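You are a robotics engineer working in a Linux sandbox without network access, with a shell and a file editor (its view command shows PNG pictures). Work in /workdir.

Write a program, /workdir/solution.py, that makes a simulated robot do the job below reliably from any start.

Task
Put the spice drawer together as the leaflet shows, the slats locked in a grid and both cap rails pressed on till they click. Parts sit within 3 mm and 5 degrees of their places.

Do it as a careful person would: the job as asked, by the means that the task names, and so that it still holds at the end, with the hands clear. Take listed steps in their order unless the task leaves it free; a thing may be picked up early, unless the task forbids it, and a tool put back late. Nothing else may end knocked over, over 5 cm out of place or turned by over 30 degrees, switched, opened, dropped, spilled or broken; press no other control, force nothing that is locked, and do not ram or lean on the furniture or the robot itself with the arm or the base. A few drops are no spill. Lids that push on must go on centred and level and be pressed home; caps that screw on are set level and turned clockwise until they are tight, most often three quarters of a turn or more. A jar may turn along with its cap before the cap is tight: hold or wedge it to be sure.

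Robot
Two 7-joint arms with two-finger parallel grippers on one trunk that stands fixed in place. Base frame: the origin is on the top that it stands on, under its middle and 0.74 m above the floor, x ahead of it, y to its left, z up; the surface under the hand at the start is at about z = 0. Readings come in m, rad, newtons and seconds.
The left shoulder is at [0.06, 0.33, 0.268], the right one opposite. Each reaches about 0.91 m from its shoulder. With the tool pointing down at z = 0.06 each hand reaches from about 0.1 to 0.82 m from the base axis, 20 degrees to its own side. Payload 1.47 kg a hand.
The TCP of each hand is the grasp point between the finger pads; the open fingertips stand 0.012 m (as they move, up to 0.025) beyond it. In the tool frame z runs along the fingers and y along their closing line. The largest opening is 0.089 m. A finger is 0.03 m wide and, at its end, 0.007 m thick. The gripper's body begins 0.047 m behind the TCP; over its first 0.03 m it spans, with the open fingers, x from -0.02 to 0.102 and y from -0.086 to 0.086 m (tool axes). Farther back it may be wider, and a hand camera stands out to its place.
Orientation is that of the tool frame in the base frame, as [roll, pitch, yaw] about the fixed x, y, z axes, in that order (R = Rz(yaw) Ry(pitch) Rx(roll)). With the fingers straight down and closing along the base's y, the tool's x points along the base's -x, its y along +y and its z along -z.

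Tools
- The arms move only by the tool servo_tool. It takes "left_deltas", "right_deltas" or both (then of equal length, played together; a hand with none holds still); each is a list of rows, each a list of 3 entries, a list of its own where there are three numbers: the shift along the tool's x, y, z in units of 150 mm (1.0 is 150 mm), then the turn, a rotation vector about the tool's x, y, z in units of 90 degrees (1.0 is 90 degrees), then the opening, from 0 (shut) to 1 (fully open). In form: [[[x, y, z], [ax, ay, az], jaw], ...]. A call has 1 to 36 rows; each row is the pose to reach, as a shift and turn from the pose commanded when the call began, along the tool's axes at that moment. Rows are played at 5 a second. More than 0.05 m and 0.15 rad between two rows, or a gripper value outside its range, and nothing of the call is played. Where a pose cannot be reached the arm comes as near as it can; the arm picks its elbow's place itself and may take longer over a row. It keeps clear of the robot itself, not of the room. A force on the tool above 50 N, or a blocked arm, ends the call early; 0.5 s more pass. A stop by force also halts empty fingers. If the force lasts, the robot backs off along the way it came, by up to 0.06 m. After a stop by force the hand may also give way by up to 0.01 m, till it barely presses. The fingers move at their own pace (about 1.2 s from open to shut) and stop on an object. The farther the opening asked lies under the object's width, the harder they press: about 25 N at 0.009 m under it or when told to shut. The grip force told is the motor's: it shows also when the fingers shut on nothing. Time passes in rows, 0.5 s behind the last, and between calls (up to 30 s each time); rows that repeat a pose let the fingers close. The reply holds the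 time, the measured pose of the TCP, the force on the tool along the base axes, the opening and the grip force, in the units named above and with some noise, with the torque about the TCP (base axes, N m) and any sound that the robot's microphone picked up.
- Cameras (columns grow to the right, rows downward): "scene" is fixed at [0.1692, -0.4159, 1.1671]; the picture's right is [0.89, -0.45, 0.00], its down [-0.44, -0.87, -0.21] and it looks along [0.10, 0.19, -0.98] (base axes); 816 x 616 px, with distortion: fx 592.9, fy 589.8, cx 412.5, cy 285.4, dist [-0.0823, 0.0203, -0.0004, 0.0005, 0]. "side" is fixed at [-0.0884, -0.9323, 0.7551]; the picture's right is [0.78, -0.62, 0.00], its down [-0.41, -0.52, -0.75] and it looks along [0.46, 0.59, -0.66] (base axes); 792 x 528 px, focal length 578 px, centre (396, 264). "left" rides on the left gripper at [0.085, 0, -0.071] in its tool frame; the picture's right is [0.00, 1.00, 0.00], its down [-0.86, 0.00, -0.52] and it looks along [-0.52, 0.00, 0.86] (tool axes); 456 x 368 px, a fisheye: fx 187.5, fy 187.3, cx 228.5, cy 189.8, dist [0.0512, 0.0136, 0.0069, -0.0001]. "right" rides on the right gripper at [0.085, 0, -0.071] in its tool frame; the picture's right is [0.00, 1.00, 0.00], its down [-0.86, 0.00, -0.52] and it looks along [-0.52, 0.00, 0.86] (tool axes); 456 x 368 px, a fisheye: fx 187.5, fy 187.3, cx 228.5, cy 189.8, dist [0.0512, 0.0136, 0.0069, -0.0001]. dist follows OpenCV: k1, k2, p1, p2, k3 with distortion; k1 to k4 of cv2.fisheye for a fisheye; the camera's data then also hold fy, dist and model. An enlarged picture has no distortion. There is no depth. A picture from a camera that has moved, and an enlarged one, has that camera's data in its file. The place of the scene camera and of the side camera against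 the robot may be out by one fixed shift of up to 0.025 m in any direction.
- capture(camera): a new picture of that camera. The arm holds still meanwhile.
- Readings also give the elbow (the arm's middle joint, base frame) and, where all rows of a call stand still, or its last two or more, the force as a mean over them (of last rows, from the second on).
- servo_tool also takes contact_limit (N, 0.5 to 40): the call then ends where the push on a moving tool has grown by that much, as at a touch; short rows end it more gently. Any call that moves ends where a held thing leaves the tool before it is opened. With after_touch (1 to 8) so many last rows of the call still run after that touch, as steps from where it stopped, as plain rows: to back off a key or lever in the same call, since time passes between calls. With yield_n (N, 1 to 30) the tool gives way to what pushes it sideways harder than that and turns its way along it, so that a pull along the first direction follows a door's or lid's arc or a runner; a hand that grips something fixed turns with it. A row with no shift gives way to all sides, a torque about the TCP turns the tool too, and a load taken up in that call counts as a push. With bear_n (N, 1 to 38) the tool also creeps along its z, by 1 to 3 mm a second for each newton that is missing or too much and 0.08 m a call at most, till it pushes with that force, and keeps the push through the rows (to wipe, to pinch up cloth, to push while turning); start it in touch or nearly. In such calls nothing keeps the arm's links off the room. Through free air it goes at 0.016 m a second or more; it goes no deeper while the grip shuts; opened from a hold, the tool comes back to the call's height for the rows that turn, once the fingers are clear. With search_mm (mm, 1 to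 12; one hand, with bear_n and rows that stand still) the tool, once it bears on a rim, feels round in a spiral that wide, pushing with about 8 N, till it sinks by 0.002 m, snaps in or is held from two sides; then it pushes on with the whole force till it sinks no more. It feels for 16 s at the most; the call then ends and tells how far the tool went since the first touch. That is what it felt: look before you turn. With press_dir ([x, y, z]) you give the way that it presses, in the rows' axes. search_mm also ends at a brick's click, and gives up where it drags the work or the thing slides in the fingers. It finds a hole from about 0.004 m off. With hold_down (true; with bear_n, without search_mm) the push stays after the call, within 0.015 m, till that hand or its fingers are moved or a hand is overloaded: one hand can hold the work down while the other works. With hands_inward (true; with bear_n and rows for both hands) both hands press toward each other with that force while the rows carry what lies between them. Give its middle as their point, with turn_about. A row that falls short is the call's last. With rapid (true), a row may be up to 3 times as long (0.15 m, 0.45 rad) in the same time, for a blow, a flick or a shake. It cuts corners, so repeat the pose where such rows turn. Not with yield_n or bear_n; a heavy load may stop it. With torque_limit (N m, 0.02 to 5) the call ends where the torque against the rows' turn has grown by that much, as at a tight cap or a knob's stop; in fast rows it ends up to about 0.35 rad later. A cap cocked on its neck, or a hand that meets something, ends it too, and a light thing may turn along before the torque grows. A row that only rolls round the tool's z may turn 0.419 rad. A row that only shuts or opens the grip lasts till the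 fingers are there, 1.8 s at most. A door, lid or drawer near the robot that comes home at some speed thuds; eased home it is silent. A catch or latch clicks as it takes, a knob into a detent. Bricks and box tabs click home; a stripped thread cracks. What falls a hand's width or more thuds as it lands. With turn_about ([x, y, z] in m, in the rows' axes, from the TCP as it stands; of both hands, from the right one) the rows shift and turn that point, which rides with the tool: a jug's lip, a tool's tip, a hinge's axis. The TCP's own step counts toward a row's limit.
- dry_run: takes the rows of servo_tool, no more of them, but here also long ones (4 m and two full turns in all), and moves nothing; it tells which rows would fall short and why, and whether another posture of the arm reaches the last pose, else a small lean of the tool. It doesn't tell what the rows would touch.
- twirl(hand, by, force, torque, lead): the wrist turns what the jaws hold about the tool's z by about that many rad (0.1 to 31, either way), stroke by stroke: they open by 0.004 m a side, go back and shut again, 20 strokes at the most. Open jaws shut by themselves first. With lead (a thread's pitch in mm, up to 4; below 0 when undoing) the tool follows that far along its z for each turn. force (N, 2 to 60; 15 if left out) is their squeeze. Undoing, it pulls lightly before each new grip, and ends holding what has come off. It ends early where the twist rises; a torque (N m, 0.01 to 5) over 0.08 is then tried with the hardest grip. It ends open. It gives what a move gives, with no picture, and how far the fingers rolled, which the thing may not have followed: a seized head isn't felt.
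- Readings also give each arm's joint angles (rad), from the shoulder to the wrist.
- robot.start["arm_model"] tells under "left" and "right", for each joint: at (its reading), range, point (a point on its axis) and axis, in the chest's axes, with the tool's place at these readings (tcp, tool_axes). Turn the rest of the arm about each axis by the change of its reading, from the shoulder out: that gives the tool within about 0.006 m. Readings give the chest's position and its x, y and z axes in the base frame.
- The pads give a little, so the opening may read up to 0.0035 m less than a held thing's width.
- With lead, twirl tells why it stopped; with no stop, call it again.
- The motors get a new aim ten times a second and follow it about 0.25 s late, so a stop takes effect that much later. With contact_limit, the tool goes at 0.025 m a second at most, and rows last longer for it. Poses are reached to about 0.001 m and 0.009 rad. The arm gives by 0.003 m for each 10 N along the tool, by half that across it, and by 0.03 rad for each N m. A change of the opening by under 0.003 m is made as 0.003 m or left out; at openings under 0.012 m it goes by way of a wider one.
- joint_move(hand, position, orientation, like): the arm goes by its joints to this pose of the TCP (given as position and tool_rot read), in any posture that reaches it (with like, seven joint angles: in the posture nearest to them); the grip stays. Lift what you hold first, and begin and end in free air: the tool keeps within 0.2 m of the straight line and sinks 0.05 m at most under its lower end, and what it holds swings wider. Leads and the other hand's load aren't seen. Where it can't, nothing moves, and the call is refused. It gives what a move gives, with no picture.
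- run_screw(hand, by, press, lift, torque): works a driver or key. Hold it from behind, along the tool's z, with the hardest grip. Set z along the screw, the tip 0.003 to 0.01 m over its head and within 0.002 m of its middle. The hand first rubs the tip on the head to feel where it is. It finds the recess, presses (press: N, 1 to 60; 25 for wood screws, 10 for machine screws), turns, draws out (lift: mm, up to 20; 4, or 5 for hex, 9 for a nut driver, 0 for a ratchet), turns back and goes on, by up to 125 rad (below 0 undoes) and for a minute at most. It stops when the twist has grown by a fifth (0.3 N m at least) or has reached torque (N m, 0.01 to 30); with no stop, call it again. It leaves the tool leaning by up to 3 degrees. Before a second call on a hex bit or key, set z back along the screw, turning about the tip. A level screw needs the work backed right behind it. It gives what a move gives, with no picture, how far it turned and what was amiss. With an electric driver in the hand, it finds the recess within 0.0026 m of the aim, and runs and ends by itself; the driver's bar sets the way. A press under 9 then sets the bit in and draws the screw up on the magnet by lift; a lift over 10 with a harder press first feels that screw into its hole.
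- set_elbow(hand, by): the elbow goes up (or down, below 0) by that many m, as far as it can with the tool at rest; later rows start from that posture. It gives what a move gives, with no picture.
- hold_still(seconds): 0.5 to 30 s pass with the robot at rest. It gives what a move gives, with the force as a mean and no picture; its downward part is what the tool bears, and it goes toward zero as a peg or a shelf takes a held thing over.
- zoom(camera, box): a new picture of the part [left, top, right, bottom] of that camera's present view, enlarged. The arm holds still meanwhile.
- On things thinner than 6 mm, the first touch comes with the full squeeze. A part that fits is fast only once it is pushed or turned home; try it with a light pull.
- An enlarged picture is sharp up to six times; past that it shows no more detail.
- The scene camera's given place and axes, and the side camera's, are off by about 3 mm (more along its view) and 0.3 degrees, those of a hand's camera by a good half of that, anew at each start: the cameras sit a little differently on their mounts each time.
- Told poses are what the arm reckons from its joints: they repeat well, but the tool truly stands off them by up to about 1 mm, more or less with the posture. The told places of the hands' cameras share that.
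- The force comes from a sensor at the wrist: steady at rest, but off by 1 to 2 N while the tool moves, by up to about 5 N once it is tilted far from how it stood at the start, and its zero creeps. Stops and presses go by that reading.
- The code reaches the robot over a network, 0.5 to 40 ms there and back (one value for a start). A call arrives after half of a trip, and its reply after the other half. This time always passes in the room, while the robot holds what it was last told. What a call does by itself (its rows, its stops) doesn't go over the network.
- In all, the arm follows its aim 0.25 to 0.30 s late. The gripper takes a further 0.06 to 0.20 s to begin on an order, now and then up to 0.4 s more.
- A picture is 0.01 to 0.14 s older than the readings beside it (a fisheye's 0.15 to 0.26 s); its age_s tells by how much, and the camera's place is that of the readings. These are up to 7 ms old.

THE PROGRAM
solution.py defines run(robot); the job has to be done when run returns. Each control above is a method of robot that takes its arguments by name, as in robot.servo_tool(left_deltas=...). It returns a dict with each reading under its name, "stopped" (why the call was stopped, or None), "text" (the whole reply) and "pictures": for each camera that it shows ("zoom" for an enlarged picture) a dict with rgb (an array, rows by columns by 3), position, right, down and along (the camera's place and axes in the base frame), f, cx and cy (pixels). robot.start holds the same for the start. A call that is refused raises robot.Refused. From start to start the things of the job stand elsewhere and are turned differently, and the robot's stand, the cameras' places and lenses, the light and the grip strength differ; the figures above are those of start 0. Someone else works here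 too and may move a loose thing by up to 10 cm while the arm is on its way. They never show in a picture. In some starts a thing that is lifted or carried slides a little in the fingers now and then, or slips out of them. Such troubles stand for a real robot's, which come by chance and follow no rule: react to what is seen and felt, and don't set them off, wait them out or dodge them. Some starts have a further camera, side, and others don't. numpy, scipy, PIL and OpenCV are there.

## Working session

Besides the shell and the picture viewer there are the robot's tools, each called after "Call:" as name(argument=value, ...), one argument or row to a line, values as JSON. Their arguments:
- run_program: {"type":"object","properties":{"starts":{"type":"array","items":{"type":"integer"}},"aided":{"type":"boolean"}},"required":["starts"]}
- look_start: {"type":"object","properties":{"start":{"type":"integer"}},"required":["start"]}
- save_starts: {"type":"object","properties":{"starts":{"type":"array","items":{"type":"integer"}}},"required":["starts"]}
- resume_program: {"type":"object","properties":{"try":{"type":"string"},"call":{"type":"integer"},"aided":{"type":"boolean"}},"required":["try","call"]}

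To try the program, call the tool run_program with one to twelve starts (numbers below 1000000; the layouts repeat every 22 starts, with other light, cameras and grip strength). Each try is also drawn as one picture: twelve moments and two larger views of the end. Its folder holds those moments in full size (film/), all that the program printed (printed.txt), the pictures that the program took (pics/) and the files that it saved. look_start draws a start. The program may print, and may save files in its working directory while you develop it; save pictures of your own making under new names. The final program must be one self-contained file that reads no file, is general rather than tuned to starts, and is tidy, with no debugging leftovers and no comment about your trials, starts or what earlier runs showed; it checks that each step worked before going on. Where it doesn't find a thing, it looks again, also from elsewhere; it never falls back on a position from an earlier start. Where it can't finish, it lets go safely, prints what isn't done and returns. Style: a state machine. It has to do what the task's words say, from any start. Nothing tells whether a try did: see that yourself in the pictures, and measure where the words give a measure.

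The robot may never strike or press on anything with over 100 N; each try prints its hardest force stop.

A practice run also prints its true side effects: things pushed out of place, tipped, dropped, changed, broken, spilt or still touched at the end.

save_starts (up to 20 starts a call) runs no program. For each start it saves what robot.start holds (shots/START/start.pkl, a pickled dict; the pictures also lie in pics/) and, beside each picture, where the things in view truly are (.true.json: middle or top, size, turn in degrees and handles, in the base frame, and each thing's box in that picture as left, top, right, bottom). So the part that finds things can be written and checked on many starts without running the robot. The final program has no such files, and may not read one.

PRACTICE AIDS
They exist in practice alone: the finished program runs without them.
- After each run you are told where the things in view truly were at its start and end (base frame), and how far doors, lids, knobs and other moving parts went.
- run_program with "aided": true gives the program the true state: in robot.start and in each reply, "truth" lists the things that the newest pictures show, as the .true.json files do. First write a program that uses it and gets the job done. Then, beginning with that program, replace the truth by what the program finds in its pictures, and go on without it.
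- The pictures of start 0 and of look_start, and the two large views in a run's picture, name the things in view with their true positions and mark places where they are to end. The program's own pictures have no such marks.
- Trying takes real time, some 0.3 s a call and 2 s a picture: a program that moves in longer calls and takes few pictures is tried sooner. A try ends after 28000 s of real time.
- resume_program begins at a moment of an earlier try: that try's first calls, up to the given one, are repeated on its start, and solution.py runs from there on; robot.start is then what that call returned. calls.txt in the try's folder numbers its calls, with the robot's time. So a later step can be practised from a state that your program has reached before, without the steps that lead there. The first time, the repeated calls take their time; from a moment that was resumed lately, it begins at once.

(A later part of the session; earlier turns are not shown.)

```bash
cd /workdir && ls && wc -l src/*.py && cat build.sh && cat ed.py
```

```text
_all.py
aided.py
build.sh
cases.py
collect.py
dev.py
drop.py
drops_1.pkl
drops_2.pkl
ed.py
kin.py
lg.sh
lib.py
log.txt
mkresume.py
pics
runs
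shots
sm.py
solution.py
src
src_bak1
srch.py
start0
t1.py
t10.py
t11.py
t12.py
t13.py
t14.py
t15.py
t16.py
t17.py
t18.py
t2.py
t3.py
t4.py
t5.py
t6.py
t7.py
t8.py
t9.py
tail_dev.py
tail_drop.py
v
view.py
  201 src/a_geometry.py
  102 src/b_shapes.py
  227 src/c_vision.py
  217 src/d_search.py
  226 src/e_arm.py
   40 src/f_grasps.py
  653 src/g_job.py
 1666 total
#!/bin/bash
# build.sh [extra files]: concatenates the sources into solution.py
cd /workdir
cat src/*.py "$@" > solution.py
def sub(path, a, b):
    s=open(path).read(); assert s.count(a)==1, (path,a,s.count(a)); open(path,'w').write(s.replace(a,b))
def between(path, a, b, new):
    s=open(path).read(); i=s.index(a); j=s.index(b,i) if b else len(s); open(path,'w').write(s[:i]+new+s[j:])
G='src/g_job.py'; A='src/e_arm.py'; D='src/d_search.py'; V='src/c_vision.py'; GEO='src/a_geometry.py'; SH='src/b_shapes.py'; GR='src/f_grasps.py'
```

```bash
cd /workdir && cat src/a_geometry.py src/b_shapes.py
```

```text
"""Assembles the spice drawer: back, front, three short slats, two long slats, two cap rails.

Things are found by fitting their edge models to the hands' pictures. Lengths are in metres
unless a name or a docstring says mm; a pose is a 4 x 4 matrix in the base frame.
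"""
import itertools
from collections import Counter
from contextlib import suppress
from enum import Enum, auto
from functools import cache, cached_property
from typing import NamedTuple

import cv2
import numpy as np
from scipy.spatial.transform import Rotation

MM = 0.001
PI = np.pi


# ---------------------------------------------------------------- poses and boxes

def pose_of(position=(0, 0, 0), turn=(0, 0, 0)):
    """The pose at a position, turned by a rotation vector."""
    pose = np.eye(4)
    pose[:3, :3] = Rotation.from_rotvec(turn).as_matrix()
    pose[:3, 3] = position
    return pose


def inverse(pose):
    return np.linalg.inv(pose)


def apply(pose, points):
    return np.asarray(points, float) @ pose[:3, :3].T + pose[:3, 3]


def transport(pose):
    """How a small shift and turn in a pose's own axes read in the axes that it is given in."""
    turn = pose[:3, :3]
    return np.block([[turn, np.cross(pose[:3, 3], turn.T).T], [np.zeros((3, 3)), turn]])


def step_between(a, b):
    """The shift and the turn, in a's axes, that take pose a to pose b."""
    return np.concatenate([(inverse(a) @ b)[:3, 3], turn_between(a, b)])


def raised(pose, height):
    return pose_of((0, 0, height)) @ pose


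def turn_between(a, b):
    """The rotation vector, in a's axes, that turns pose a into pose b."""
    return Rotation.from_matrix(a[:3, :3].T @ b[:3, :3]).as_rotvec()


def angle_between(a, b):
    return np.linalg.norm(turn_between(a, b))


def distance(a, b):
    return np.linalg.norm(a[:3, 3] - b[:3, 3])


def blend(a, b, share):
    pose = a @ pose_of(turn=share * turn_between(a, b))
    pose[:3, 3] += share * (b[:3, 3] - a[:3, 3])
    return pose


def heading(pose):
    return np.arctan2(pose[1, 0], pose[0, 0])


def levelled(pose):
    return pose_of(pose[:3, 3], (0, 0, heading(pose)))


def unit(vectors):
    return vectors / np.maximum(np.linalg.norm(vectors, axis=-1, keepdims=True), 1e-12)


def box(x, y, z):
    """A box from its three ranges in mm."""
    return np.sort(np.array([x, y, z], float), axis=1).T * MM


class Solid:
    """Boxes placed in the base frame: their middles, axes (as columns) and half sizes."""

    def __init__(self, *placed):
        middles, axes, halves = [np.zeros((0, 3))], [np.zeros((0, 3, 3))], [np.zeros((0, 3))]
        for pose, boxes in placed:
            middles.append(apply(pose, boxes.mean(axis=1)))
            axes.append(np.broadcast_to(pose[:3, :3], (len(boxes), 3, 3)))
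            halves.append((boxes[:, 1] - boxes[:, 0]) / 2)
        self.middles, self.axes, self.halves = map(np.concatenate, (middles, axes, halves))

    def first_hit(self, origin, rays):
        """For each ray, the multiple of it at which it enters the solid, and that face's number."""
        towards = self.middles - origin
        clear = (towards ** 2).sum(axis=1) - (self.halves ** 2).sum(axis=1)
        ray, hit = np.nonzero(unit(rays) @ towards.T > np.where(clear > 0, np.sqrt(abs(clear)), -np.inf))
        way = (rays @ self.axes)[hit, ray].T + 1e-12
        centre = np.einsum("ni,nij->jn", towards, self.axes)[:, hit] / way
        span = self.halves.T[:, hit] / np.abs(way)
        enter, leave = (centre - span).max(axis=0), (centre + span).min(axis=0)
        order = np.nonzero((enter < leave) & (leave > 0))[0]
        order = order[np.argsort(-enter[order])]
        nearest, faces = np.full(len(rays), np.inf), np.full(len(rays), -1)
        nearest[ray[order]] = enter[order]
        faces[ray[order]] = 3 * hit[order] + (centre - span)[:, order].argmax(axis=0)
        return nearest, faces

    def gap(self, other):
        """The least gap to another solid by separating axes; below zero where they overlap."""
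        between = other.middles[None] - self.middles[:, None]
        reach = np.linalg.norm(self.halves, axis=1)[:, None] + np.linalg.norm(other.halves, axis=1)
        i, j = np.nonzero(np.linalg.norm(between, axis=2) < reach + 0.05)
        if len(i) == 0:
            return 0.05
        a, b = self.axes[i].transpose(0, 2, 1), other.axes[j].transpose(0, 2, 1)
        normals = np.concatenate([a, b, np.cross(a[:, :, None], b[:, None]).reshape(-1, 9, 3)], 1)
        usable = np.linalg.norm(normals, axis=2) > 1e-3
        normals = unit(normals)
        gaps = (np.abs(normals @ between[i, j, :, None])
                - np.abs(normals @ self.axes[i]) @ self.halves[i, :, None]
                - np.abs(normals @ other.axes[j]) @ other.halves[j, :, None])[..., 0]
        return min(0.05, np.where(usable, gaps, -np.inf).max(axis=1).min())


def solid_of(things, *more):
    return Solid(*[thing.placed for thing in things], *more)


class Shape:
    """A rigid shape made of boxes, with points along its edges.

    x runs along its length, z up from its foot. core is the box whose long edges anchor a
    search; bulk holds boxes that take room but show no useful edges. It is gripped by its core
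    or its other handles: from its top best lead mm from the middle, from other sides best aside
    mm from it, which leaves room for a second hand. roll is its lean when it stands.
    """

    def __init__(self, name, boxes, core, bulk=(), spacing=4, roll=0.0, lead=0, aside=70, handles=()):
        self.name, self.core, self.roll = name, core, roll
        self.lead, self.aside, self.handles = lead * MM, aside * MM, [core, *handles]
        self.boxes = np.array([*boxes, *bulk])
        self.low, self.high = self.boxes[:, 0].min(axis=0), self.boxes[:, 1].max(axis=0)
        self.middle = (self.low + self.high) / 2
        self.sided = bool(abs(self.boxes[:, :, 1].sum()) > MM)
        self.corners = np.array([corner for low, high in self.boxes
                                 for corner in itertools.product(*zip(low, high))])
        found = [self._edge(low, high, axis, sides, spacing * MM)
                 for low, high in boxes for axis in range(3)
                 for sides in itertools.product((-1, 1), repeat=2)]
        self.points, self.tangents, self.outward, self.convex = map(np.concatenate, zip(*found))

    def _edge(self, low, high, axis, sides, spacing):
        """Points on one edge of a box, where the shape as a whole has a corner."""
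        length = high[axis] - low[axis]
        count = max(2, round(length / spacing)) if length > 3.5 * MM else 0
        across = np.delete(np.eye(3), axis, axis=0)
        points = np.tile(np.where(np.array(sides) @ across > 0, high, low), (count, 1))
        points[:, axis] = low[axis] + length * (np.arange(count) + 0.5) / max(count, 1)
        quadrants = np.array([(1, 1), (1, -1), (-1, 1), (-1, -1)]) @ across
        probes = (points[:, None] + 0.2 * MM * quadrants)[:, :, None]
        filled = ((probes > self.boxes[:, 0]) & (probes < self.boxes[:, 1])).all(axis=3).any(axis=2)
        outward = np.sign(-(filled @ quadrants))
        keep = filled.sum(axis=1) % 2 == 1
        return (points[keep], np.tile(np.eye(3)[axis], (keep.sum(), 1)), outward[keep],
                filled.sum(axis=1)[keep] == 1)


class Thing:
    """A shape at a pose."""

    def __init__(self, shape, pose):
        self.shape, self.pose = shape, pose

    @property
    def middle(self):
        return apply(self.pose, self.shape.middle)

    @property
    def placed(self):
        return self.pose, self.shape.boxes



class Obstacle(NamedTuple):
    """Boxes that take room and hide things, but that are not looked for."""
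    pose: np.ndarray
    boxes: np.ndarray
    shape = None

    @property
    def placed(self):
        return self.pose, self.boxes

# ---------------------------------------------------------------- the kit and the gripper (mm)

PANEL_AT = 105.0
SHORT_AT = (-67.5, 0.0, 67.5)
LONG_AT = (33.5, -33.5)
WALL_AT = 138.0
FLOOR_TOP, PANEL_TOP, WALL_TOP, RAIL_FOOT = 8.0, 78.0, 90.0, 79.0
LEAD_IN = 1.3


def between_slots(ends, slots, widen=0.0):
    """The ranges that are left between two ends by slots, each given as (middle, width)."""
    cuts = [middle + side * (width / 2 + widen) for middle, width in slots for side in (-1, 1)]
    cuts = sorted(cuts + list(ends))
    return list(zip(cuts[::2], cuts[1::2]))


def slotted(half_length, slots, y, root, mouth):
    """A strip from height root to height mouth, cut by slots that widen at the mouth."""
    ends, neck = (-half_length, half_length), mouth - 3 * np.sign(mouth - root)
    return ([box(x, y, (root, neck)) for x in between_slots(ends, slots)]
            + [box(x, y, (neck, mouth)) for x in between_slots(ends, slots, LEAD_IN)])


def frame_shape():
    grooves = [(side * PANEL_AT, 13) for side in (-1, 1)] + [(x, 7) for x in LONG_AT]
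    boxes = [box((-120, 120), (-144, 144), (2, FLOOR_TOP))]
    mat_and_runners = [box((-135, 135), (-165, 165), (0, 2))]
    for side in (-1, 1):
        boxes += [box((-120, 120), (137 * side, 144 * side), (FLOOR_TOP, WALL_TOP))]
        boxes += slotted(120, grooves, (132 * side, 137 * side), FLOOR_TOP, WALL_TOP)
        mat_and_runners += [box((-112, 112), (144 * side, 150 * side), (25, 60))]
    return Shape("frame", boxes, box((-120, 120), (-144, 144), (2, WALL_TOP)), mat_and_runners, 7)


def rack_shape(low, high):
    """The two combs that hold a part upright, in the part's axes; low and high are its faces."""
    pieces = [((low - 21, high + 21), (-5, 0)), ((low - 21, low - 0.5), (0, 18)),
              ((high + 0.5, high + 21), (0, 18))]
    boxes = [box((38 * side, 62 * side), y, z) for side in (-1, 1) for y, z in pieces]
    return Shape("rack", boxes, boxes[0])


SHORT_SLOTS = [(y, 7) for y in SHORT_AT]
PANEL = [box((-136, 136), (-6, 2), (0, 70))] + slotted(136, SHORT_SLOTS, (2, 6), 0, 70)
FACE = box((-155, 155), (-34, -18), (0, 100))
FACING = ([box((-110, 110), (-18, -6), (0, 64)), box((-155, 155), (-32, -18), (0, 100))]
          + [box((-155, 155), (-34, -32), z) for z in ((0, 22), (78, 100))]
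          + [box((125 * side, 155 * side), (-34, -32), (22, 78)) for side in (-1, 1)])
KNOB = box((-13, 13), (-50, -34), (37, 63))

FRAME = frame_shape()
BACK = Shape("back panel", PANEL, box((-136, 136), (-6, 6), (0, 70)))
FRONT = Shape("front", PANEL + FACING, FACE, [KNOB], aside=0,
              handles=[box((-136, 136), (-18, 6), (0, 70)), KNOB])
SHORT = Shape("short slat", [box((-101.5, 101.5), (-3, 3), (0, 27))]
              + slotted(101.5, [(x, 7) for x in LONG_AT], (-3, 3), 27, 54),
              box((-101.5, 101.5), (-3, 3), (0, 54)))
LONG = Shape("long slat", [box((-136, 136), (-3, 3), (27, 54))]
             + slotted(136, SHORT_SLOTS, (-3, 3), 27, 0), box((-136, 136), (-3, 3), (0, 54)),
             lead=35)
RAIL = Shape("cap rail", [box((-120, 120), (-9, 9), (11, 14))]
             + [box((-120, 120), (6.2 * side, 9 * side), (0, 11)) for side in (-1, 1)],
             box((-120, 120), (-9, 9), (0, 14)), lead=10)
BAR = box((-80, 80), (-4, 4), (0, 21))
BATTEN = Shape("batten", [BAR], BAR)
RACKS = {BACK: rack_shape(-6, 6), FRONT: rack_shape(-34, 6), SHORT: rack_shape(-3, 3),
         LONG: rack_shape(-3, 3)}
SHEET = box((-210, 210), (-1, 1), (0, 297))
LEAFLET = Shape("leaflet", [SHEET], SHEET, [box((-208, 208), (3, 40), (30, 240))], 6, roll=-0.51)
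TABLE = np.array([box((-500, 1200), (-1200, 1200), (-100, 0))])
PILLAR = np.array([box((-65, 65), (-65, 65), (0, 380))])
UPPER_ARM = np.array([box((-55, 55), (-125, 125), (200, 340)), box((-200, 65), (-90, 90), (340, 680))])

FULL_OPENING = 0.089
CAMERA = np.array([[0, -0.855, -0.519, 0.085], [1, 0, 0, 0], [0, -0.519, 0.855, -0.071], [0, 0, 0, 1]])


def tip_reach(opening):
    """How far the fingertips stand beyond the TCP at an opening."""
    return np.interp(opening / MM, (0, 27, 55, 72, 89), (25, 24, 20.5, 17, 11.5)) * MM


def finger_boxes(opening):
    half, tip = opening / MM / 2, tip_reach(opening) / MM
    knuckle = 55 + 0.75 * half
    return np.array([piece for side in (-1, 1) for piece in (
        box((-15.5, 15.5), (side * half, side * (half + 7)), (tip - 9, tip)),
        box((-15.5, 15.5), (side * half, side * (half + 13)), (tip - 40, tip - 9)),
        box((-15, 15), (side * (half + 3), side * (half + 24)), (tip - 72, tip - 38)),
        box((-9, 9), (side * (half + 10), side * knuckle), (tip - 100, tip - 54)))])


PALM = np.array([box((-26, 26), (-53, 53), (-100, -47)), box((-38, 38), (-53, 53), (-190, -100))])
HOUSING = np.array([box((26, 111), (-17, 17), (-130, -66)), box((-65, -26), (-20, 20), (-125, -80)),
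                    box((-60, 60), (-60, 60), (-300, -190))])


def hand_boxes(opening):
    return np.concatenate([finger_boxes(opening), PALM, HOUSING])
```

```bash
cd /workdir && cat src/c_vision.py
```

```text
# ---------------------------------------------------------------- pictures and edge fitting

EDGE_CONTRAST = 0.02
DARK = 30


def spread_of(shift_mm, turn):
    return np.concatenate([np.broadcast_to(shift_mm, 3) * MM, np.broadcast_to(turn, 3)])


class View:
    """An enlarged picture of a hand's camera; it follows that camera's calibration."""

    def __init__(self, picture, arm):
        self.arm = arm
        self.told = np.eye(4)
        self.told[:3] = np.column_stack([picture[k] for k in ("right", "down", "along", "position")])
        self.told[:3, :3] = Rotation.from_matrix(self.told[:3, :3]).as_matrix()
        self.focal, self.centre = float(picture["f"]), np.array([picture["cx"], picture["cy"]]) - 0.5
        self.image = picture["rgb"].astype(np.float32)
        self.size = np.array(self.image.shape[1::-1])
        self.gripper = arm.pose, np.concatenate([finger_boxes(arm.width), PALM])

    @property
    def pose(self):
        return self.told @ self.arm.mount

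    def project(self, points):
        """Pixels and depths of points of the base frame."""
        pose = self.pose
        local = (points - pose[:3, 3]) @ pose[:3, :3]
        depth = np.maximum(local[..., 2], 1e-3)
        return self.centre + self.focal * local[..., :2] / depth[..., None], depth

    def rays(self, pixels):
        """The rays through pixels, of depth one."""
        flat = (pixels - self.centre) / self.focal
        return np.concatenate([flat, np.ones_like(flat[..., :1])], axis=-1) @ self.pose[:3, :3].T

    def inside(self, pixels, margin=4):
        return ((pixels > margin) & (pixels < self.size - 1 - margin)).all(axis=-1)

    def visible(self, thing, others):
        """Indices of the thing's edge points that this view shows."""
        shape, eye = thing.shape, self.pose[:3, 3]
        points = apply(thing.pose, shape.points + 0.25 * MM * shape.outward)
        rays = points - eye
        sideways = np.abs((unit(rays) * (shape.tangents @ thing.pose[:3, :3].T)).sum(axis=1)) < 0.95
        chosen = np.nonzero(self.inside(self.project(points)[0]) & sideways)[0]
        chosen = chosen[Solid(thing.placed).first_hit(eye, rays[chosen])[0] > 1]
        hit = solid_of(others, self.gripper).first_hit(eye, rays[chosen])[0]
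        return chosen[hit > 1 - 2 * MM / np.linalg.norm(rays[chosen], axis=1)]

    @cached_property
    def segments(self):
        """The picture's straight edges, as pairs of pixels."""
        grey = np.clip(112 * np.log(1 + self.image / DARK).mean(axis=2), 0, 255).astype(np.uint8)
        found = cv2.createLineSegmentDetector(cv2.LSD_REFINE_STD, 0.8, 0.6, 1.0).detect(grey)[0]
        found = np.zeros((0, 2, 2)) if found is None else found.reshape(-1, 2, 2).astype(float)
        return found[np.linalg.norm(found[:, 1] - found[:, 0], axis=1) > 7]

    def edges_near(self, pixels, along, stretch, reach, count=4):
        """Offsets (px, along the normal) and strengths (0 to 1) of the edges near each pixel."""
        normal = along[:, ::-1] * (-1, 1)
        steps = np.arange(-reach - 3, reach + 4)
        sweep = np.linspace(-0.5, 0.5, 7)[:, None] * (stretch[:, None] * along)[:, None]
        grid = pixels[:, None, None] + steps[:, None, None] * normal[:, None, None] + sweep[:, None]
        grid = grid.reshape(len(pixels), -1, 2).astype(np.float32)
        strip = cv2.remap(self.image, grid, None, cv2.INTER_LINEAR, borderMode=cv2.BORDER_REPLICATE)
        strip = strip.reshape(len(pixels), len(steps), -1, 3).mean(axis=2)
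        slope = (2 * (strip[:, 3:-1] - strip[:, 1:-3]) + strip[:, 4:] - strip[:, :-4]) / 8
        slope = np.sqrt((slope ** 2).mean(axis=2))
        before, here, after = slope[:, :-2], slope[:, 1:-1], slope[:, 2:]
        peak = (here >= before) & (here > after)
        offset = steps[3:-3] + 0.5 * (before - after) / np.minimum(before - 2 * here + after, -1e-9)
        faint = EDGE_CONTRAST * (strip[:, 3:-3].mean(axis=2) + DARK)
        strength = np.where(peak, here ** 2 / (here ** 2 + faint ** 2), 0)
        best = np.argsort(-strength * (1 - 0.3 * np.abs(steps[3:-3]) / reach), axis=1)[:, :count]
        return (np.take_along_axis(np.where(peak, offset, 0), best, 1),
                np.take_along_axis(strength, best, 1))


class Match:
    """A thing's visible edge points, each with the edges that the views show near it.

    Offsets are in metres at the point's depth. A step is a shift and a turn of the thing in its
    own axes, about the pivot; slopes tells how a step moves each point across its edge.
    """

    def __init__(self, thing, views, others, spread, pivot):
        shape, turn = thing.shape, thing.pose[:3, :3]
        rows = [(np.zeros((0, 6)), np.zeros((0, 4)), np.zeros((0, 4)), np.zeros(0),
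                 np.zeros(0, int), np.zeros(0, int))]
        for number, view in enumerate(views):
            index = view.visible(thing, others)
            if len(index) == 0:
                continue
            points = apply(thing.pose, shape.points[index])
            pixels, depth = view.project(points)
            ahead = view.project(points + 3 * MM * shape.tangents[index] @ turn.T)[0] - pixels
            along, pixel_size = unit(ahead), depth / view.focal
            normal = along[:, ::-1] * (-1, 1)
            lean = -((pixels - view.centre) * normal).sum(axis=1) / view.focal
            across = np.column_stack([normal, lean]) @ view.pose[:3, :3].T @ turn
            slopes = np.hstack([across, np.cross(shape.points[index] - pivot, across)])
            reach = (2.5 * np.linalg.norm(slopes * spread, axis=1) + MM) / pixel_size
            stretch = np.clip(np.linalg.norm(ahead, axis=1), 4, 14)
            offsets, strengths = view.edges_near(pixels, along, stretch,
                                                 int(np.clip(reach.max(), 4, 90)))
            rows.append((slopes, offsets * pixel_size[:, None], strengths,
                         np.hypot(0.3 * MM, 0.6 * pixel_size), index, np.full(len(index), number)))
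        (self.slopes, self.offsets, self.strengths, self.blur, self.index,
         self.view) = map(np.concatenate, zip(*rows))
        self.crosswise = shape.tangents[self.index, 0] == 0

    def agreement(self, step, slack):
        """How well each point meets each of its edges after a step."""
        miss = self.offsets - (self.slopes @ step)[:, None]
        return self.strengths * np.exp(-0.5 * miss ** 2 / (self.blur ** 2 + slack ** 2)[:, None])

    def best_of(self, steps, slack, spread):
        """The step, of many, that a sample of the points agrees with best."""
        stride = 1 + len(self.blur) // 500
        moves = (steps @ self.slopes[::stride].T).astype(np.float32)
        blur = (2 * (self.blur[::stride] ** 2 + slack ** 2)).astype(np.float32)
        agreement = np.zeros_like(moves)
        for offsets, strengths in zip(*(a[::stride].T.astype(np.float32)
                                        for a in (self.offsets, self.strengths))):
            np.maximum(agreement, strengths / (1 + (offsets - moves) ** 2 / blur / 2) ** 2, out=agreement)
        return steps[np.argmax(stride * agreement.sum(axis=1) - 0.5 * ((steps / spread) ** 2).sum(axis=1))]

    def pull(self, step, slack):
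        """Each point's wanted offset and its weight, for a least squares step."""
        agreement = self.agreement(step, slack)
        best = agreement.argmax(axis=1)[:, None]
        weight = np.take_along_axis(agreement, best, 1)[:, 0] / (self.blur ** 2 + slack ** 2)
        return np.take_along_axis(self.offsets, best, 1)[:, 0], weight


class Fit:
    """The pose of a thing that agrees best with the views, within a spread about its pose.

    spread holds the doubt in the shift along and the turn about the thing's own axes. support
    is the share of its visible edges that the views show; doubt is what is left of the spread.
    """

    def __init__(self, thing, views, others, spread, slack=0.0, pivot=None):
        spread = np.asarray(spread, float)
        pivot = thing.shape.middle if pivot is None else pivot
        self.pose, self.support, self.end_support, self.seen = thing.pose, 0.0, 0.0, 0
        self.doubt, self.cov, taken = spread, np.diag(spread ** 2), np.zeros(6)
        for narrowing in (1.0, 0.3, 0.0):
            self.match = Match(Thing(thing.shape, self.pose), views, others, narrowing * spread, pivot)
            if len(self.match.blur) < 10:
                return
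            step = self._search(spread, taken, slack) if narrowing == 1 else np.zeros(6)
            step = self._polish(step, spread, taken, slack)
            taken += step
            self.pose = self.pose @ pose_of(pivot + step[:3], step[3:]) @ pose_of(-pivot)
        agreement = self.match.agreement(step, slack).max(axis=1)
        ends = agreement[self.match.crosswise]
        self.support, self.seen = agreement.mean(), len(agreement)
        self.end_support = ends.sum() / max(len(ends), 4)

    @property
    def good(self):
        return self.support > 0.42 and self.end_support > 0.3

    @property
    def sure(self):
        return self.support > 0.57 and self.end_support > 0.48

    @property
    def evidence(self):
        return self.seen * (self.support - 0.35)

    def _search(self, spread, taken, slack):
        """A step found by ever closer random trials and by scans along each axis."""
        match, random, step = self.match, np.random.default_rng(0), np.zeros(6)
        size = np.median(np.linalg.norm(match.slopes * spread, axis=1))
        for scale, count in ((1.2, 600), (0.4, 200), (0.15, 100)):
            trials = np.vstack([step, step + scale * spread * random.normal(size=(count, 6))])
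            step = match.best_of(trials, np.hypot(slack, 0.15 * scale * size), spread)
        step = self._polish(step, spread, taken, np.hypot(slack, 0.1 * size))
        for axis in range(6):
            trials = np.tile(step, (62, 1))
            trials[1:, axis] = np.linspace(-2.5, 2.5, 61) * spread[axis]
            step = match.best_of(trials, np.hypot(slack, 0.04 * size), spread)
        return step

    def _polish(self, step, spread, taken, slack):
        slopes = self.match.slopes
        for _ in range(6):
            wanted, weight = self.match.pull(step, slack)
            weighted = 0.2 * slopes.T * weight
            stiffness = weighted @ slopes + np.diag(spread ** -2.0)
            step = np.linalg.solve(stiffness, weighted @ wanted - taken / spread ** 2)
        self.cov = np.linalg.inv(stiffness)
        self.doubt = np.sqrt(np.diag(self.cov))
        return step



def calibrate(frame, views, others):
    """Finds how the cameras sit on the hands, and the frame's pose, from views all round it."""
    arms = list(dict.fromkeys(view.arm for view in views))
    pivot, wobble = frame.shape.middle, np.diag(spread_of(0.3, 0.001) ** 2)
    prior = np.concatenate([spread_of((5, 5, 0.3), (0.001, 0.001, 0.02))]
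                           + [spread_of((1.5, 1.5, 3), 0.003)] * len(arms)) ** -2.0
    for spread in (spread_of(3, 0.006), spread_of(1, 0.003)):
        middle = frame.pose @ pose_of(pivot)
        stiffness = np.diag(prior)
        pull = -prior * np.concatenate([(0, 0, frame.pose[2, 3], 0, 0, 0)]
                                       + [step_between(np.eye(4), arm.mount) for arm in arms])
        for view in views:
            fit = Fit(frame, [view], others, spread)
            lever, first = transport(inverse(middle) @ view.pose), 6 + 6 * arms.index(view.arm)
            slopes = np.eye(6, len(prior))
            slopes[:, first:first + 6] = -lever
            weighted = slopes.T @ np.linalg.inv(fit.cov + lever @ wobble @ lever.T)
            stiffness += weighted @ slopes
            pull += weighted @ step_between(middle, fit.pose @ pose_of(pivot))
        steps = [pose_of(*step) for step in np.linalg.solve(stiffness, pull).reshape(-1, 2, 3)]
        frame.pose = levelled(middle @ steps[0] @ pose_of(-pivot))
        for arm, step in zip(arms, steps[1:]):
            arm.mount = arm.mount @ step
```

```bash
cd /workdir && cat src/d_search.py
```

```text
# ---------------------------------------------------------------- finding things

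TURN_BINS = 16
CHANCE = 0.15
SHARP = 1.5
WORKSPACE = np.array([(0.02, -0.8), (0.72, 0.55)])


def within_reach(points, margin=0.0):
    return ((points[..., :2] > WORKSPACE[0] + margin) & (points[..., :2] < WORKSPACE[1] - margin)).all(axis=-1)


class Sketch:
    """The straight edges of a view that neither the known things nor their print account for."""

    def __init__(self, view, known):
        self.view, self.pose = view, view.pose.astype(np.float32)
        starts, ways = view.segments[:, 0], view.segments[:, 1] - view.segments[:, 0]
        probes = starts[:, None] + np.linspace(0.15, 0.85, 4)[:, None] * ways[:, None]
        aside = 2.5 * unit(ways)[:, None, ::-1] * (-1, 1)
        rays = view.rays(np.array([probes - aside, probes, probes + aside])).reshape(-1, 3)
        printed = [thing for thing in known if thing.shape is LEAFLET]
        solid = Solid(view.gripper, *[thing.placed for thing in printed + known])
        faces = solid.first_hit(view.pose[:3, 3], rays)[1].reshape(3, len(starts), 4)
        busy = 3 * (len(view.gripper[1]) + len(printed) * len(LEAFLET.boxes))
        taken = (faces != faces[1]).any(axis=0) | ((faces[1] >= 0) & (faces[1] < busy))
        self.free = taken.mean(axis=1) < 0.7
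        self.remoteness = np.ones((TURN_BINS, *view.image.shape[:2]), np.uint8)
        turns = np.floor(np.arctan2(ways[:, 1], ways[:, 0]) * TURN_BINS / PI - 0.5).astype(int)
        for number, layer in enumerate(self.remoteness):
            chosen = view.segments[self.free & ((number - turns) % TURN_BINS < 2)]
            cv2.polylines(layer, list(np.round(16 * chosen).astype(np.int32)), False, 0, shift=4)
            layer[:] = np.minimum(4 * cv2.distanceTransform(layer, cv2.DIST_L2, 3), 255)

    def evidence(self, points, tangents, blur):
        """How much this sketch speaks for (above 0) or against an edge within blur px of each point."""
        view, turn = self.view, self.pose[:3, :3]
        local = turn.T @ (points - self.pose[:3, 3]).reshape(-1, 3).T
        u, v = local[:2] / np.maximum(local[2], 1e-3)
        column, row = (view.focal * w + float(c + 0.5) for w, c in zip((u, v), view.centre))
        inside = np.nonzero((column > 2) & (column < view.size[0] - 2)
                            & (row > 2) & (row < view.size[1] - 2))[0]
        way = turn.T @ np.broadcast_to(tangents, points.shape).reshape(-1, 3)[inside].T
        angle = np.arctan2(way[1] - v[inside] * way[2], way[0] - u[inside] * way[2])
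        worth = np.exp(-0.5 * (np.arange(256) / 4 / blur) ** 2) - CHANCE
        result = np.zeros(len(u), np.float32)
        result[inside] = worth[self.remoteness[np.floor(angle * TURN_BINS / PI).astype(int) % TURN_BINS,
                                               row[inside].astype(int), column[inside].astype(int)]]
        return result.reshape(points.shape[:-1])


def lines_in_space(sketches, sloping):
    """The edges that several sketches agree on, best first: (ends, sketch's and segment's number).

    An edge counts for more where the sketches show that it goes on beyond its ends.
    """
    rises = np.arange(-0.45, 0.46, 0.025) if sloping else np.zeros(1)
    height, rise = (grid.ravel() for grid in np.meshgrid(np.arange(0, 0.125, 0.003), rises))
    shares, found = np.linspace(-0.875, 1.875, 12, dtype=np.float32)[:, None], []
    for number, sketch in enumerate(sketches):
        eye, rays = sketch.pose[:3, 3], sketch.view.rays(sketch.view.segments)
        rays = rays / np.maximum(-rays[..., 2:], 1e-3)
        flat = eye + rays * (eye[2] - 0.04)
        lengths = np.linalg.norm(flat[:, 1] - flat[:, 0], axis=1)
        chosen = np.nonzero(sketch.free & (lengths > (0.04 if sloping else 0.025))
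                            & within_reach(flat.mean(axis=1)))[0]
        for batch in np.array_split(chosen, 1 + len(chosen) * len(height) // 5000):
            levels = height[:, None] + rise[:, None] * lengths[batch, None, None] * (-0.5, 0.5)
            ends = (eye + rays[batch, None] * (eye[2] - levels[..., None])).astype(np.float32)
            ways = ends[:, :, 1:] - ends[:, :, :1]
            points = ends[:, :, :1] + shares * ways
            scores = sum(other.evidence(points, ways, SHARP) for other in sketches if other is not sketch)
            before, scores, beyond = np.moveaxis(scores.reshape(*levels.shape[:2], 3, 4).mean(axis=3), 2, 0)
            scores += np.clip(before, 0, scores) + np.clip(beyond, 0, scores)
            scores *= levels.min(axis=2) > -0.003
            for k, score, level, end in zip(batch, scores, levels, ends):
                for _ in range(2):
                    best = np.argmax(score)
                    if score[best] > 0.8:
                        found.append((score[best] * lengths[k], end[best].astype(float), number, k))
                    score[np.abs(level.mean(axis=1) - level[best].mean()) < 0.012] = 0
    return [entry[1:] for entry in sorted(found, key=lambda entry: -entry[0])]


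def distinct(lines):
    """The lines without those that lie along an earlier one."""
    kept = np.zeros((0, 2, 3))
    for ends in lines:
        offsets = ends - kept.mean(axis=1)[:, None]
        aside = np.linalg.norm(np.cross(offsets, unit(kept[:, 1:] - kept[:, :1])), axis=2)
        if not ((aside.max(axis=1) < 0.002) & (np.linalg.norm(offsets.mean(axis=1), axis=1) < 0.08)).any():
            kept = np.concatenate([kept, ends[None]])
    return kept


def rough_scores(shape, count, poses, sketches, blur):
    """For each pose, how well the sketches bear out so many of the shape's edge points."""
    if len(poses) > 4000:
        return np.concatenate([rough_scores(shape, count, half, sketches, blur)
                               for half in np.array_split(poses, 2)])
    index = np.random.default_rng(0).permutation(len(shape.points))[:count]
    own, tangents, outward, poses = (array.astype(np.float32) for array in (
        shape.points[index], shape.tangents[index], shape.outward[index], poses))
    turns, scores = poses[:, :3, :3].transpose(0, 2, 1), np.zeros(len(poses))
    points, tangents = own @ turns + poses[:, None, :3, 3], tangents @ turns
    for sketch in sketches:
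        near = np.nonzero(sketch.view.inside(sketch.view.project(poses[:, :3, 3])[0], -100))[0]
        eyes = np.einsum("nij,nj->ni", turns[near], sketch.pose[:3, 3] - poses[near, :3, 3])
        fronts = sum((eyes[:, None, k] - own[:, k]) * outward[:, k] > 0 for k in range(3))
        facing = fronts > np.where(shape.convex[index], 0, 1)
        scores[near] += (sketch.evidence(points[near], tangents[near], blur) * facing).sum(axis=1)
    return scores


def slid(poses, span, step):
    """The poses, each slid lengthwise in steps up to a span either way."""
    slides = np.linspace(-span, span, 2 + int(2 * span / step))[:, None, None, None]
    return (poses + slides * poses[:, :, :1] * (0, 0, 0, 1)).reshape(-1, 4, 4)


def ranked(shape, poses, sketches, blur, count):
    """So many of the poses with the best rough score, without those much like a better one."""
    poses = poses[np.argsort(-rough_scores(shape, 40, poses, sketches, blur))[:2000]]
    kept, marks = [], np.zeros((0, 2, 3))
    for pose in poses[np.argsort(-rough_scores(shape, 200, poses, sketches, blur))]:
        mark = apply(pose, shape.core)
        if len(kept) < count and (np.linalg.norm(marks - mark, axis=2).max(axis=1) > 2 * blur * MM).all():
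            kept, marks = kept + [pose], np.concatenate([marks, mark[None]])
    return np.array(kept).reshape(-1, 4, 4)


def climbed(shape, poses, sketches, blur):
    """The poses after a random climb in their rough score."""
    random, middle = np.random.default_rng(0), pose_of(shape.core.mean(axis=0))
    stride = blur * spread_of((1, 0.4, 0.4), (0.012, 0.004, 0.004))
    for _ in range(5):
        steps = random.normal(size=(24, 6)) * stride * (np.arange(24) > 0)[:, None]
        trials = poses[:, None] @ [middle @ pose_of(step[:3], step[3:]) @ inverse(middle) for step in steps]
        scores = rough_scores(shape, 100, trials.reshape(-1, 4, 4), sketches, blur)
        poses = trials[np.arange(len(poses)), scores.reshape(-1, 24).argmax(axis=1)]
    return poses


def candidates(shape, lines, sketches, any_way_up):
    """Poses, the likeliest first, at which a long edge of the shape's core lies on a line."""
    rolls = np.arange(0, 2 * PI, PI / 18) if any_way_up else [shape.roll]
    edges = np.array([pose_of(turn=(0, 0, flip)) @ pose_of(turn=(roll, 0, 0)) @ pose_of((0, -y, -z))
                      for flip in (0, PI)[:1 + shape.sided] for roll in rolls
                      for y in shape.core[:, 1] for z in shape.core[:, 2]])
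    section, found = np.unique(shape.corners[:, 1:], axis=0), np.zeros((0, 4, 4))
    for start, end in lines:
        way, spare = unit(end - start), np.ptp(shape.core[:, 0]) + 0.01 - np.linalg.norm(end - start)
        poses = (pose_of((start + end) / 2, (0, 0, np.arctan2(way[1], way[0])))
                 @ pose_of(turn=(0, -np.arcsin(way[2]), 0)) @ edges)
        feet = (poses[:, 2, 1:3] @ section.T).min(axis=1) + poses[:, 2, 3]
        if spare > 0 and len(found) < 150000:
            poses = poses[(feet > -0.006) & (any_way_up | (feet < 0.012))]
            found = np.concatenate([found, slid(poses, spare / 2, 0.01 if any_way_up else 0.004)])
    for blur, count in ((5, 60), (3, 30), (SHARP, 20)) if any_way_up else ():
        found = climbed(shape, ranked(shape, found, sketches, blur, count), sketches, blur)
    return ranked(shape, found[within_reach(found[:, :3, 3])], sketches, SHARP, 12)


def believable(fit, shape, known):
    """Whether the views bear a thing out, and it neither floats nor sticks in something firm."""
    solid, table = Solid((fit.pose, shape.boxes)), (np.eye(4), TABLE)
    firm = [thing for thing in known if thing.shape is shape or thing.shape not in (*RACKS.values(), RAIL)]
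    return (fit.good and fit.seen > 60 and solid.gap(solid_of(firm, (raised(table[0], -0.003), TABLE))) > -0.004
            and solid.gap(solid_of(known, table)) < (0.005 if shape in (RAIL, BATTEN) else 0.012))


def look_alikes(shape, pose):
    """The other poses in which a part has the same outline."""
    middle = pose_of(shape.core.mean(axis=0))
    return [pose @ middle @ pose_of(turn=(roll, 0, 0)) @ pose_of(turn=(0, 0, flip)) @ inverse(middle)
            for roll in np.arange(0, 2 * PI, PI / 2 if shape is RAIL else PI)
            for flip in (0, PI)[:1 + shape.sided]][1:]


def best_fit(shape, poses, sketches, known, before):
    """The most believable fit of a shape that starts from one of the poses, or None."""
    views, fits = [sketch.view for sketch in sketches], []
    spread = spread_of(2.5, (0.015, 0.01, 0.01) if before is None else (0.05, 0.02, 0.01))
    for pose in poses:
        fit = Fit(Thing(shape, pose), views, known, spread)
        if fit.support > 0.33 and not fit.sure:
            pose, = ranked(shape, slid(fit.pose[None], shape.high[0], 0.003), sketches, SHARP, 1)
            fit = max(fit, Fit(Thing(shape, pose), views, known, spread), key=lambda fit: fit.evidence)
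        rivals = [Fit(Thing(shape, pose), views, known, spread_of(1.5, (0.04, 0.006, 0.006)))
                  for pose in (look_alikes(shape, fit.pose) if fit.support > 0.33 and before is not None else ())]
        fits += [fit for fit in [fit] + rivals if believable(fit, shape, known)]
        if any(fit.sure for fit in fits):
            break
    return max(fits, default=None, key=lambda fit: (1 + 0.2 * fit.sure) * fit.evidence
               * (1 if before is None else 1 - 0.02 * angle_between(before, fit.pose)))


def find(shapes, views, known, before=None, hints=()):
    """Those of the shapes that the views show beside the known things, the plainest first.

    They are taken to stand upright, unless they may have fallen from a pose before; that pose
    then decides between look-alikes where the views cannot. hints are poses to be tried first.
    """
    sketches, wanted, found = [Sketch(view, known) for view in views], list(shapes), []
    lines = lines_in_space(sketches, before is not None)
    for doubtful in (False, True)[len(shapes) == 1:]:
        for shape in list(wanted):
            free = distinct([ends for ends, number, k in lines if sketches[number].free[k]][:600])
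            poses = [*hints, *candidates(shape, free, sketches, before is not None)]
            fit = best_fit(shape, poses if doubtful else poses[:4], sketches, known + found, before)
            if fit and (fit.sure or doubtful):
                wanted.remove(shape)
                found.append(Thing(shape, raised(fit.pose, max(0, -apply(fit.pose, shape.corners)[:, 2].min()))))
                sketches = [Sketch(view, known + found) for view in views if wanted]
    return found
```

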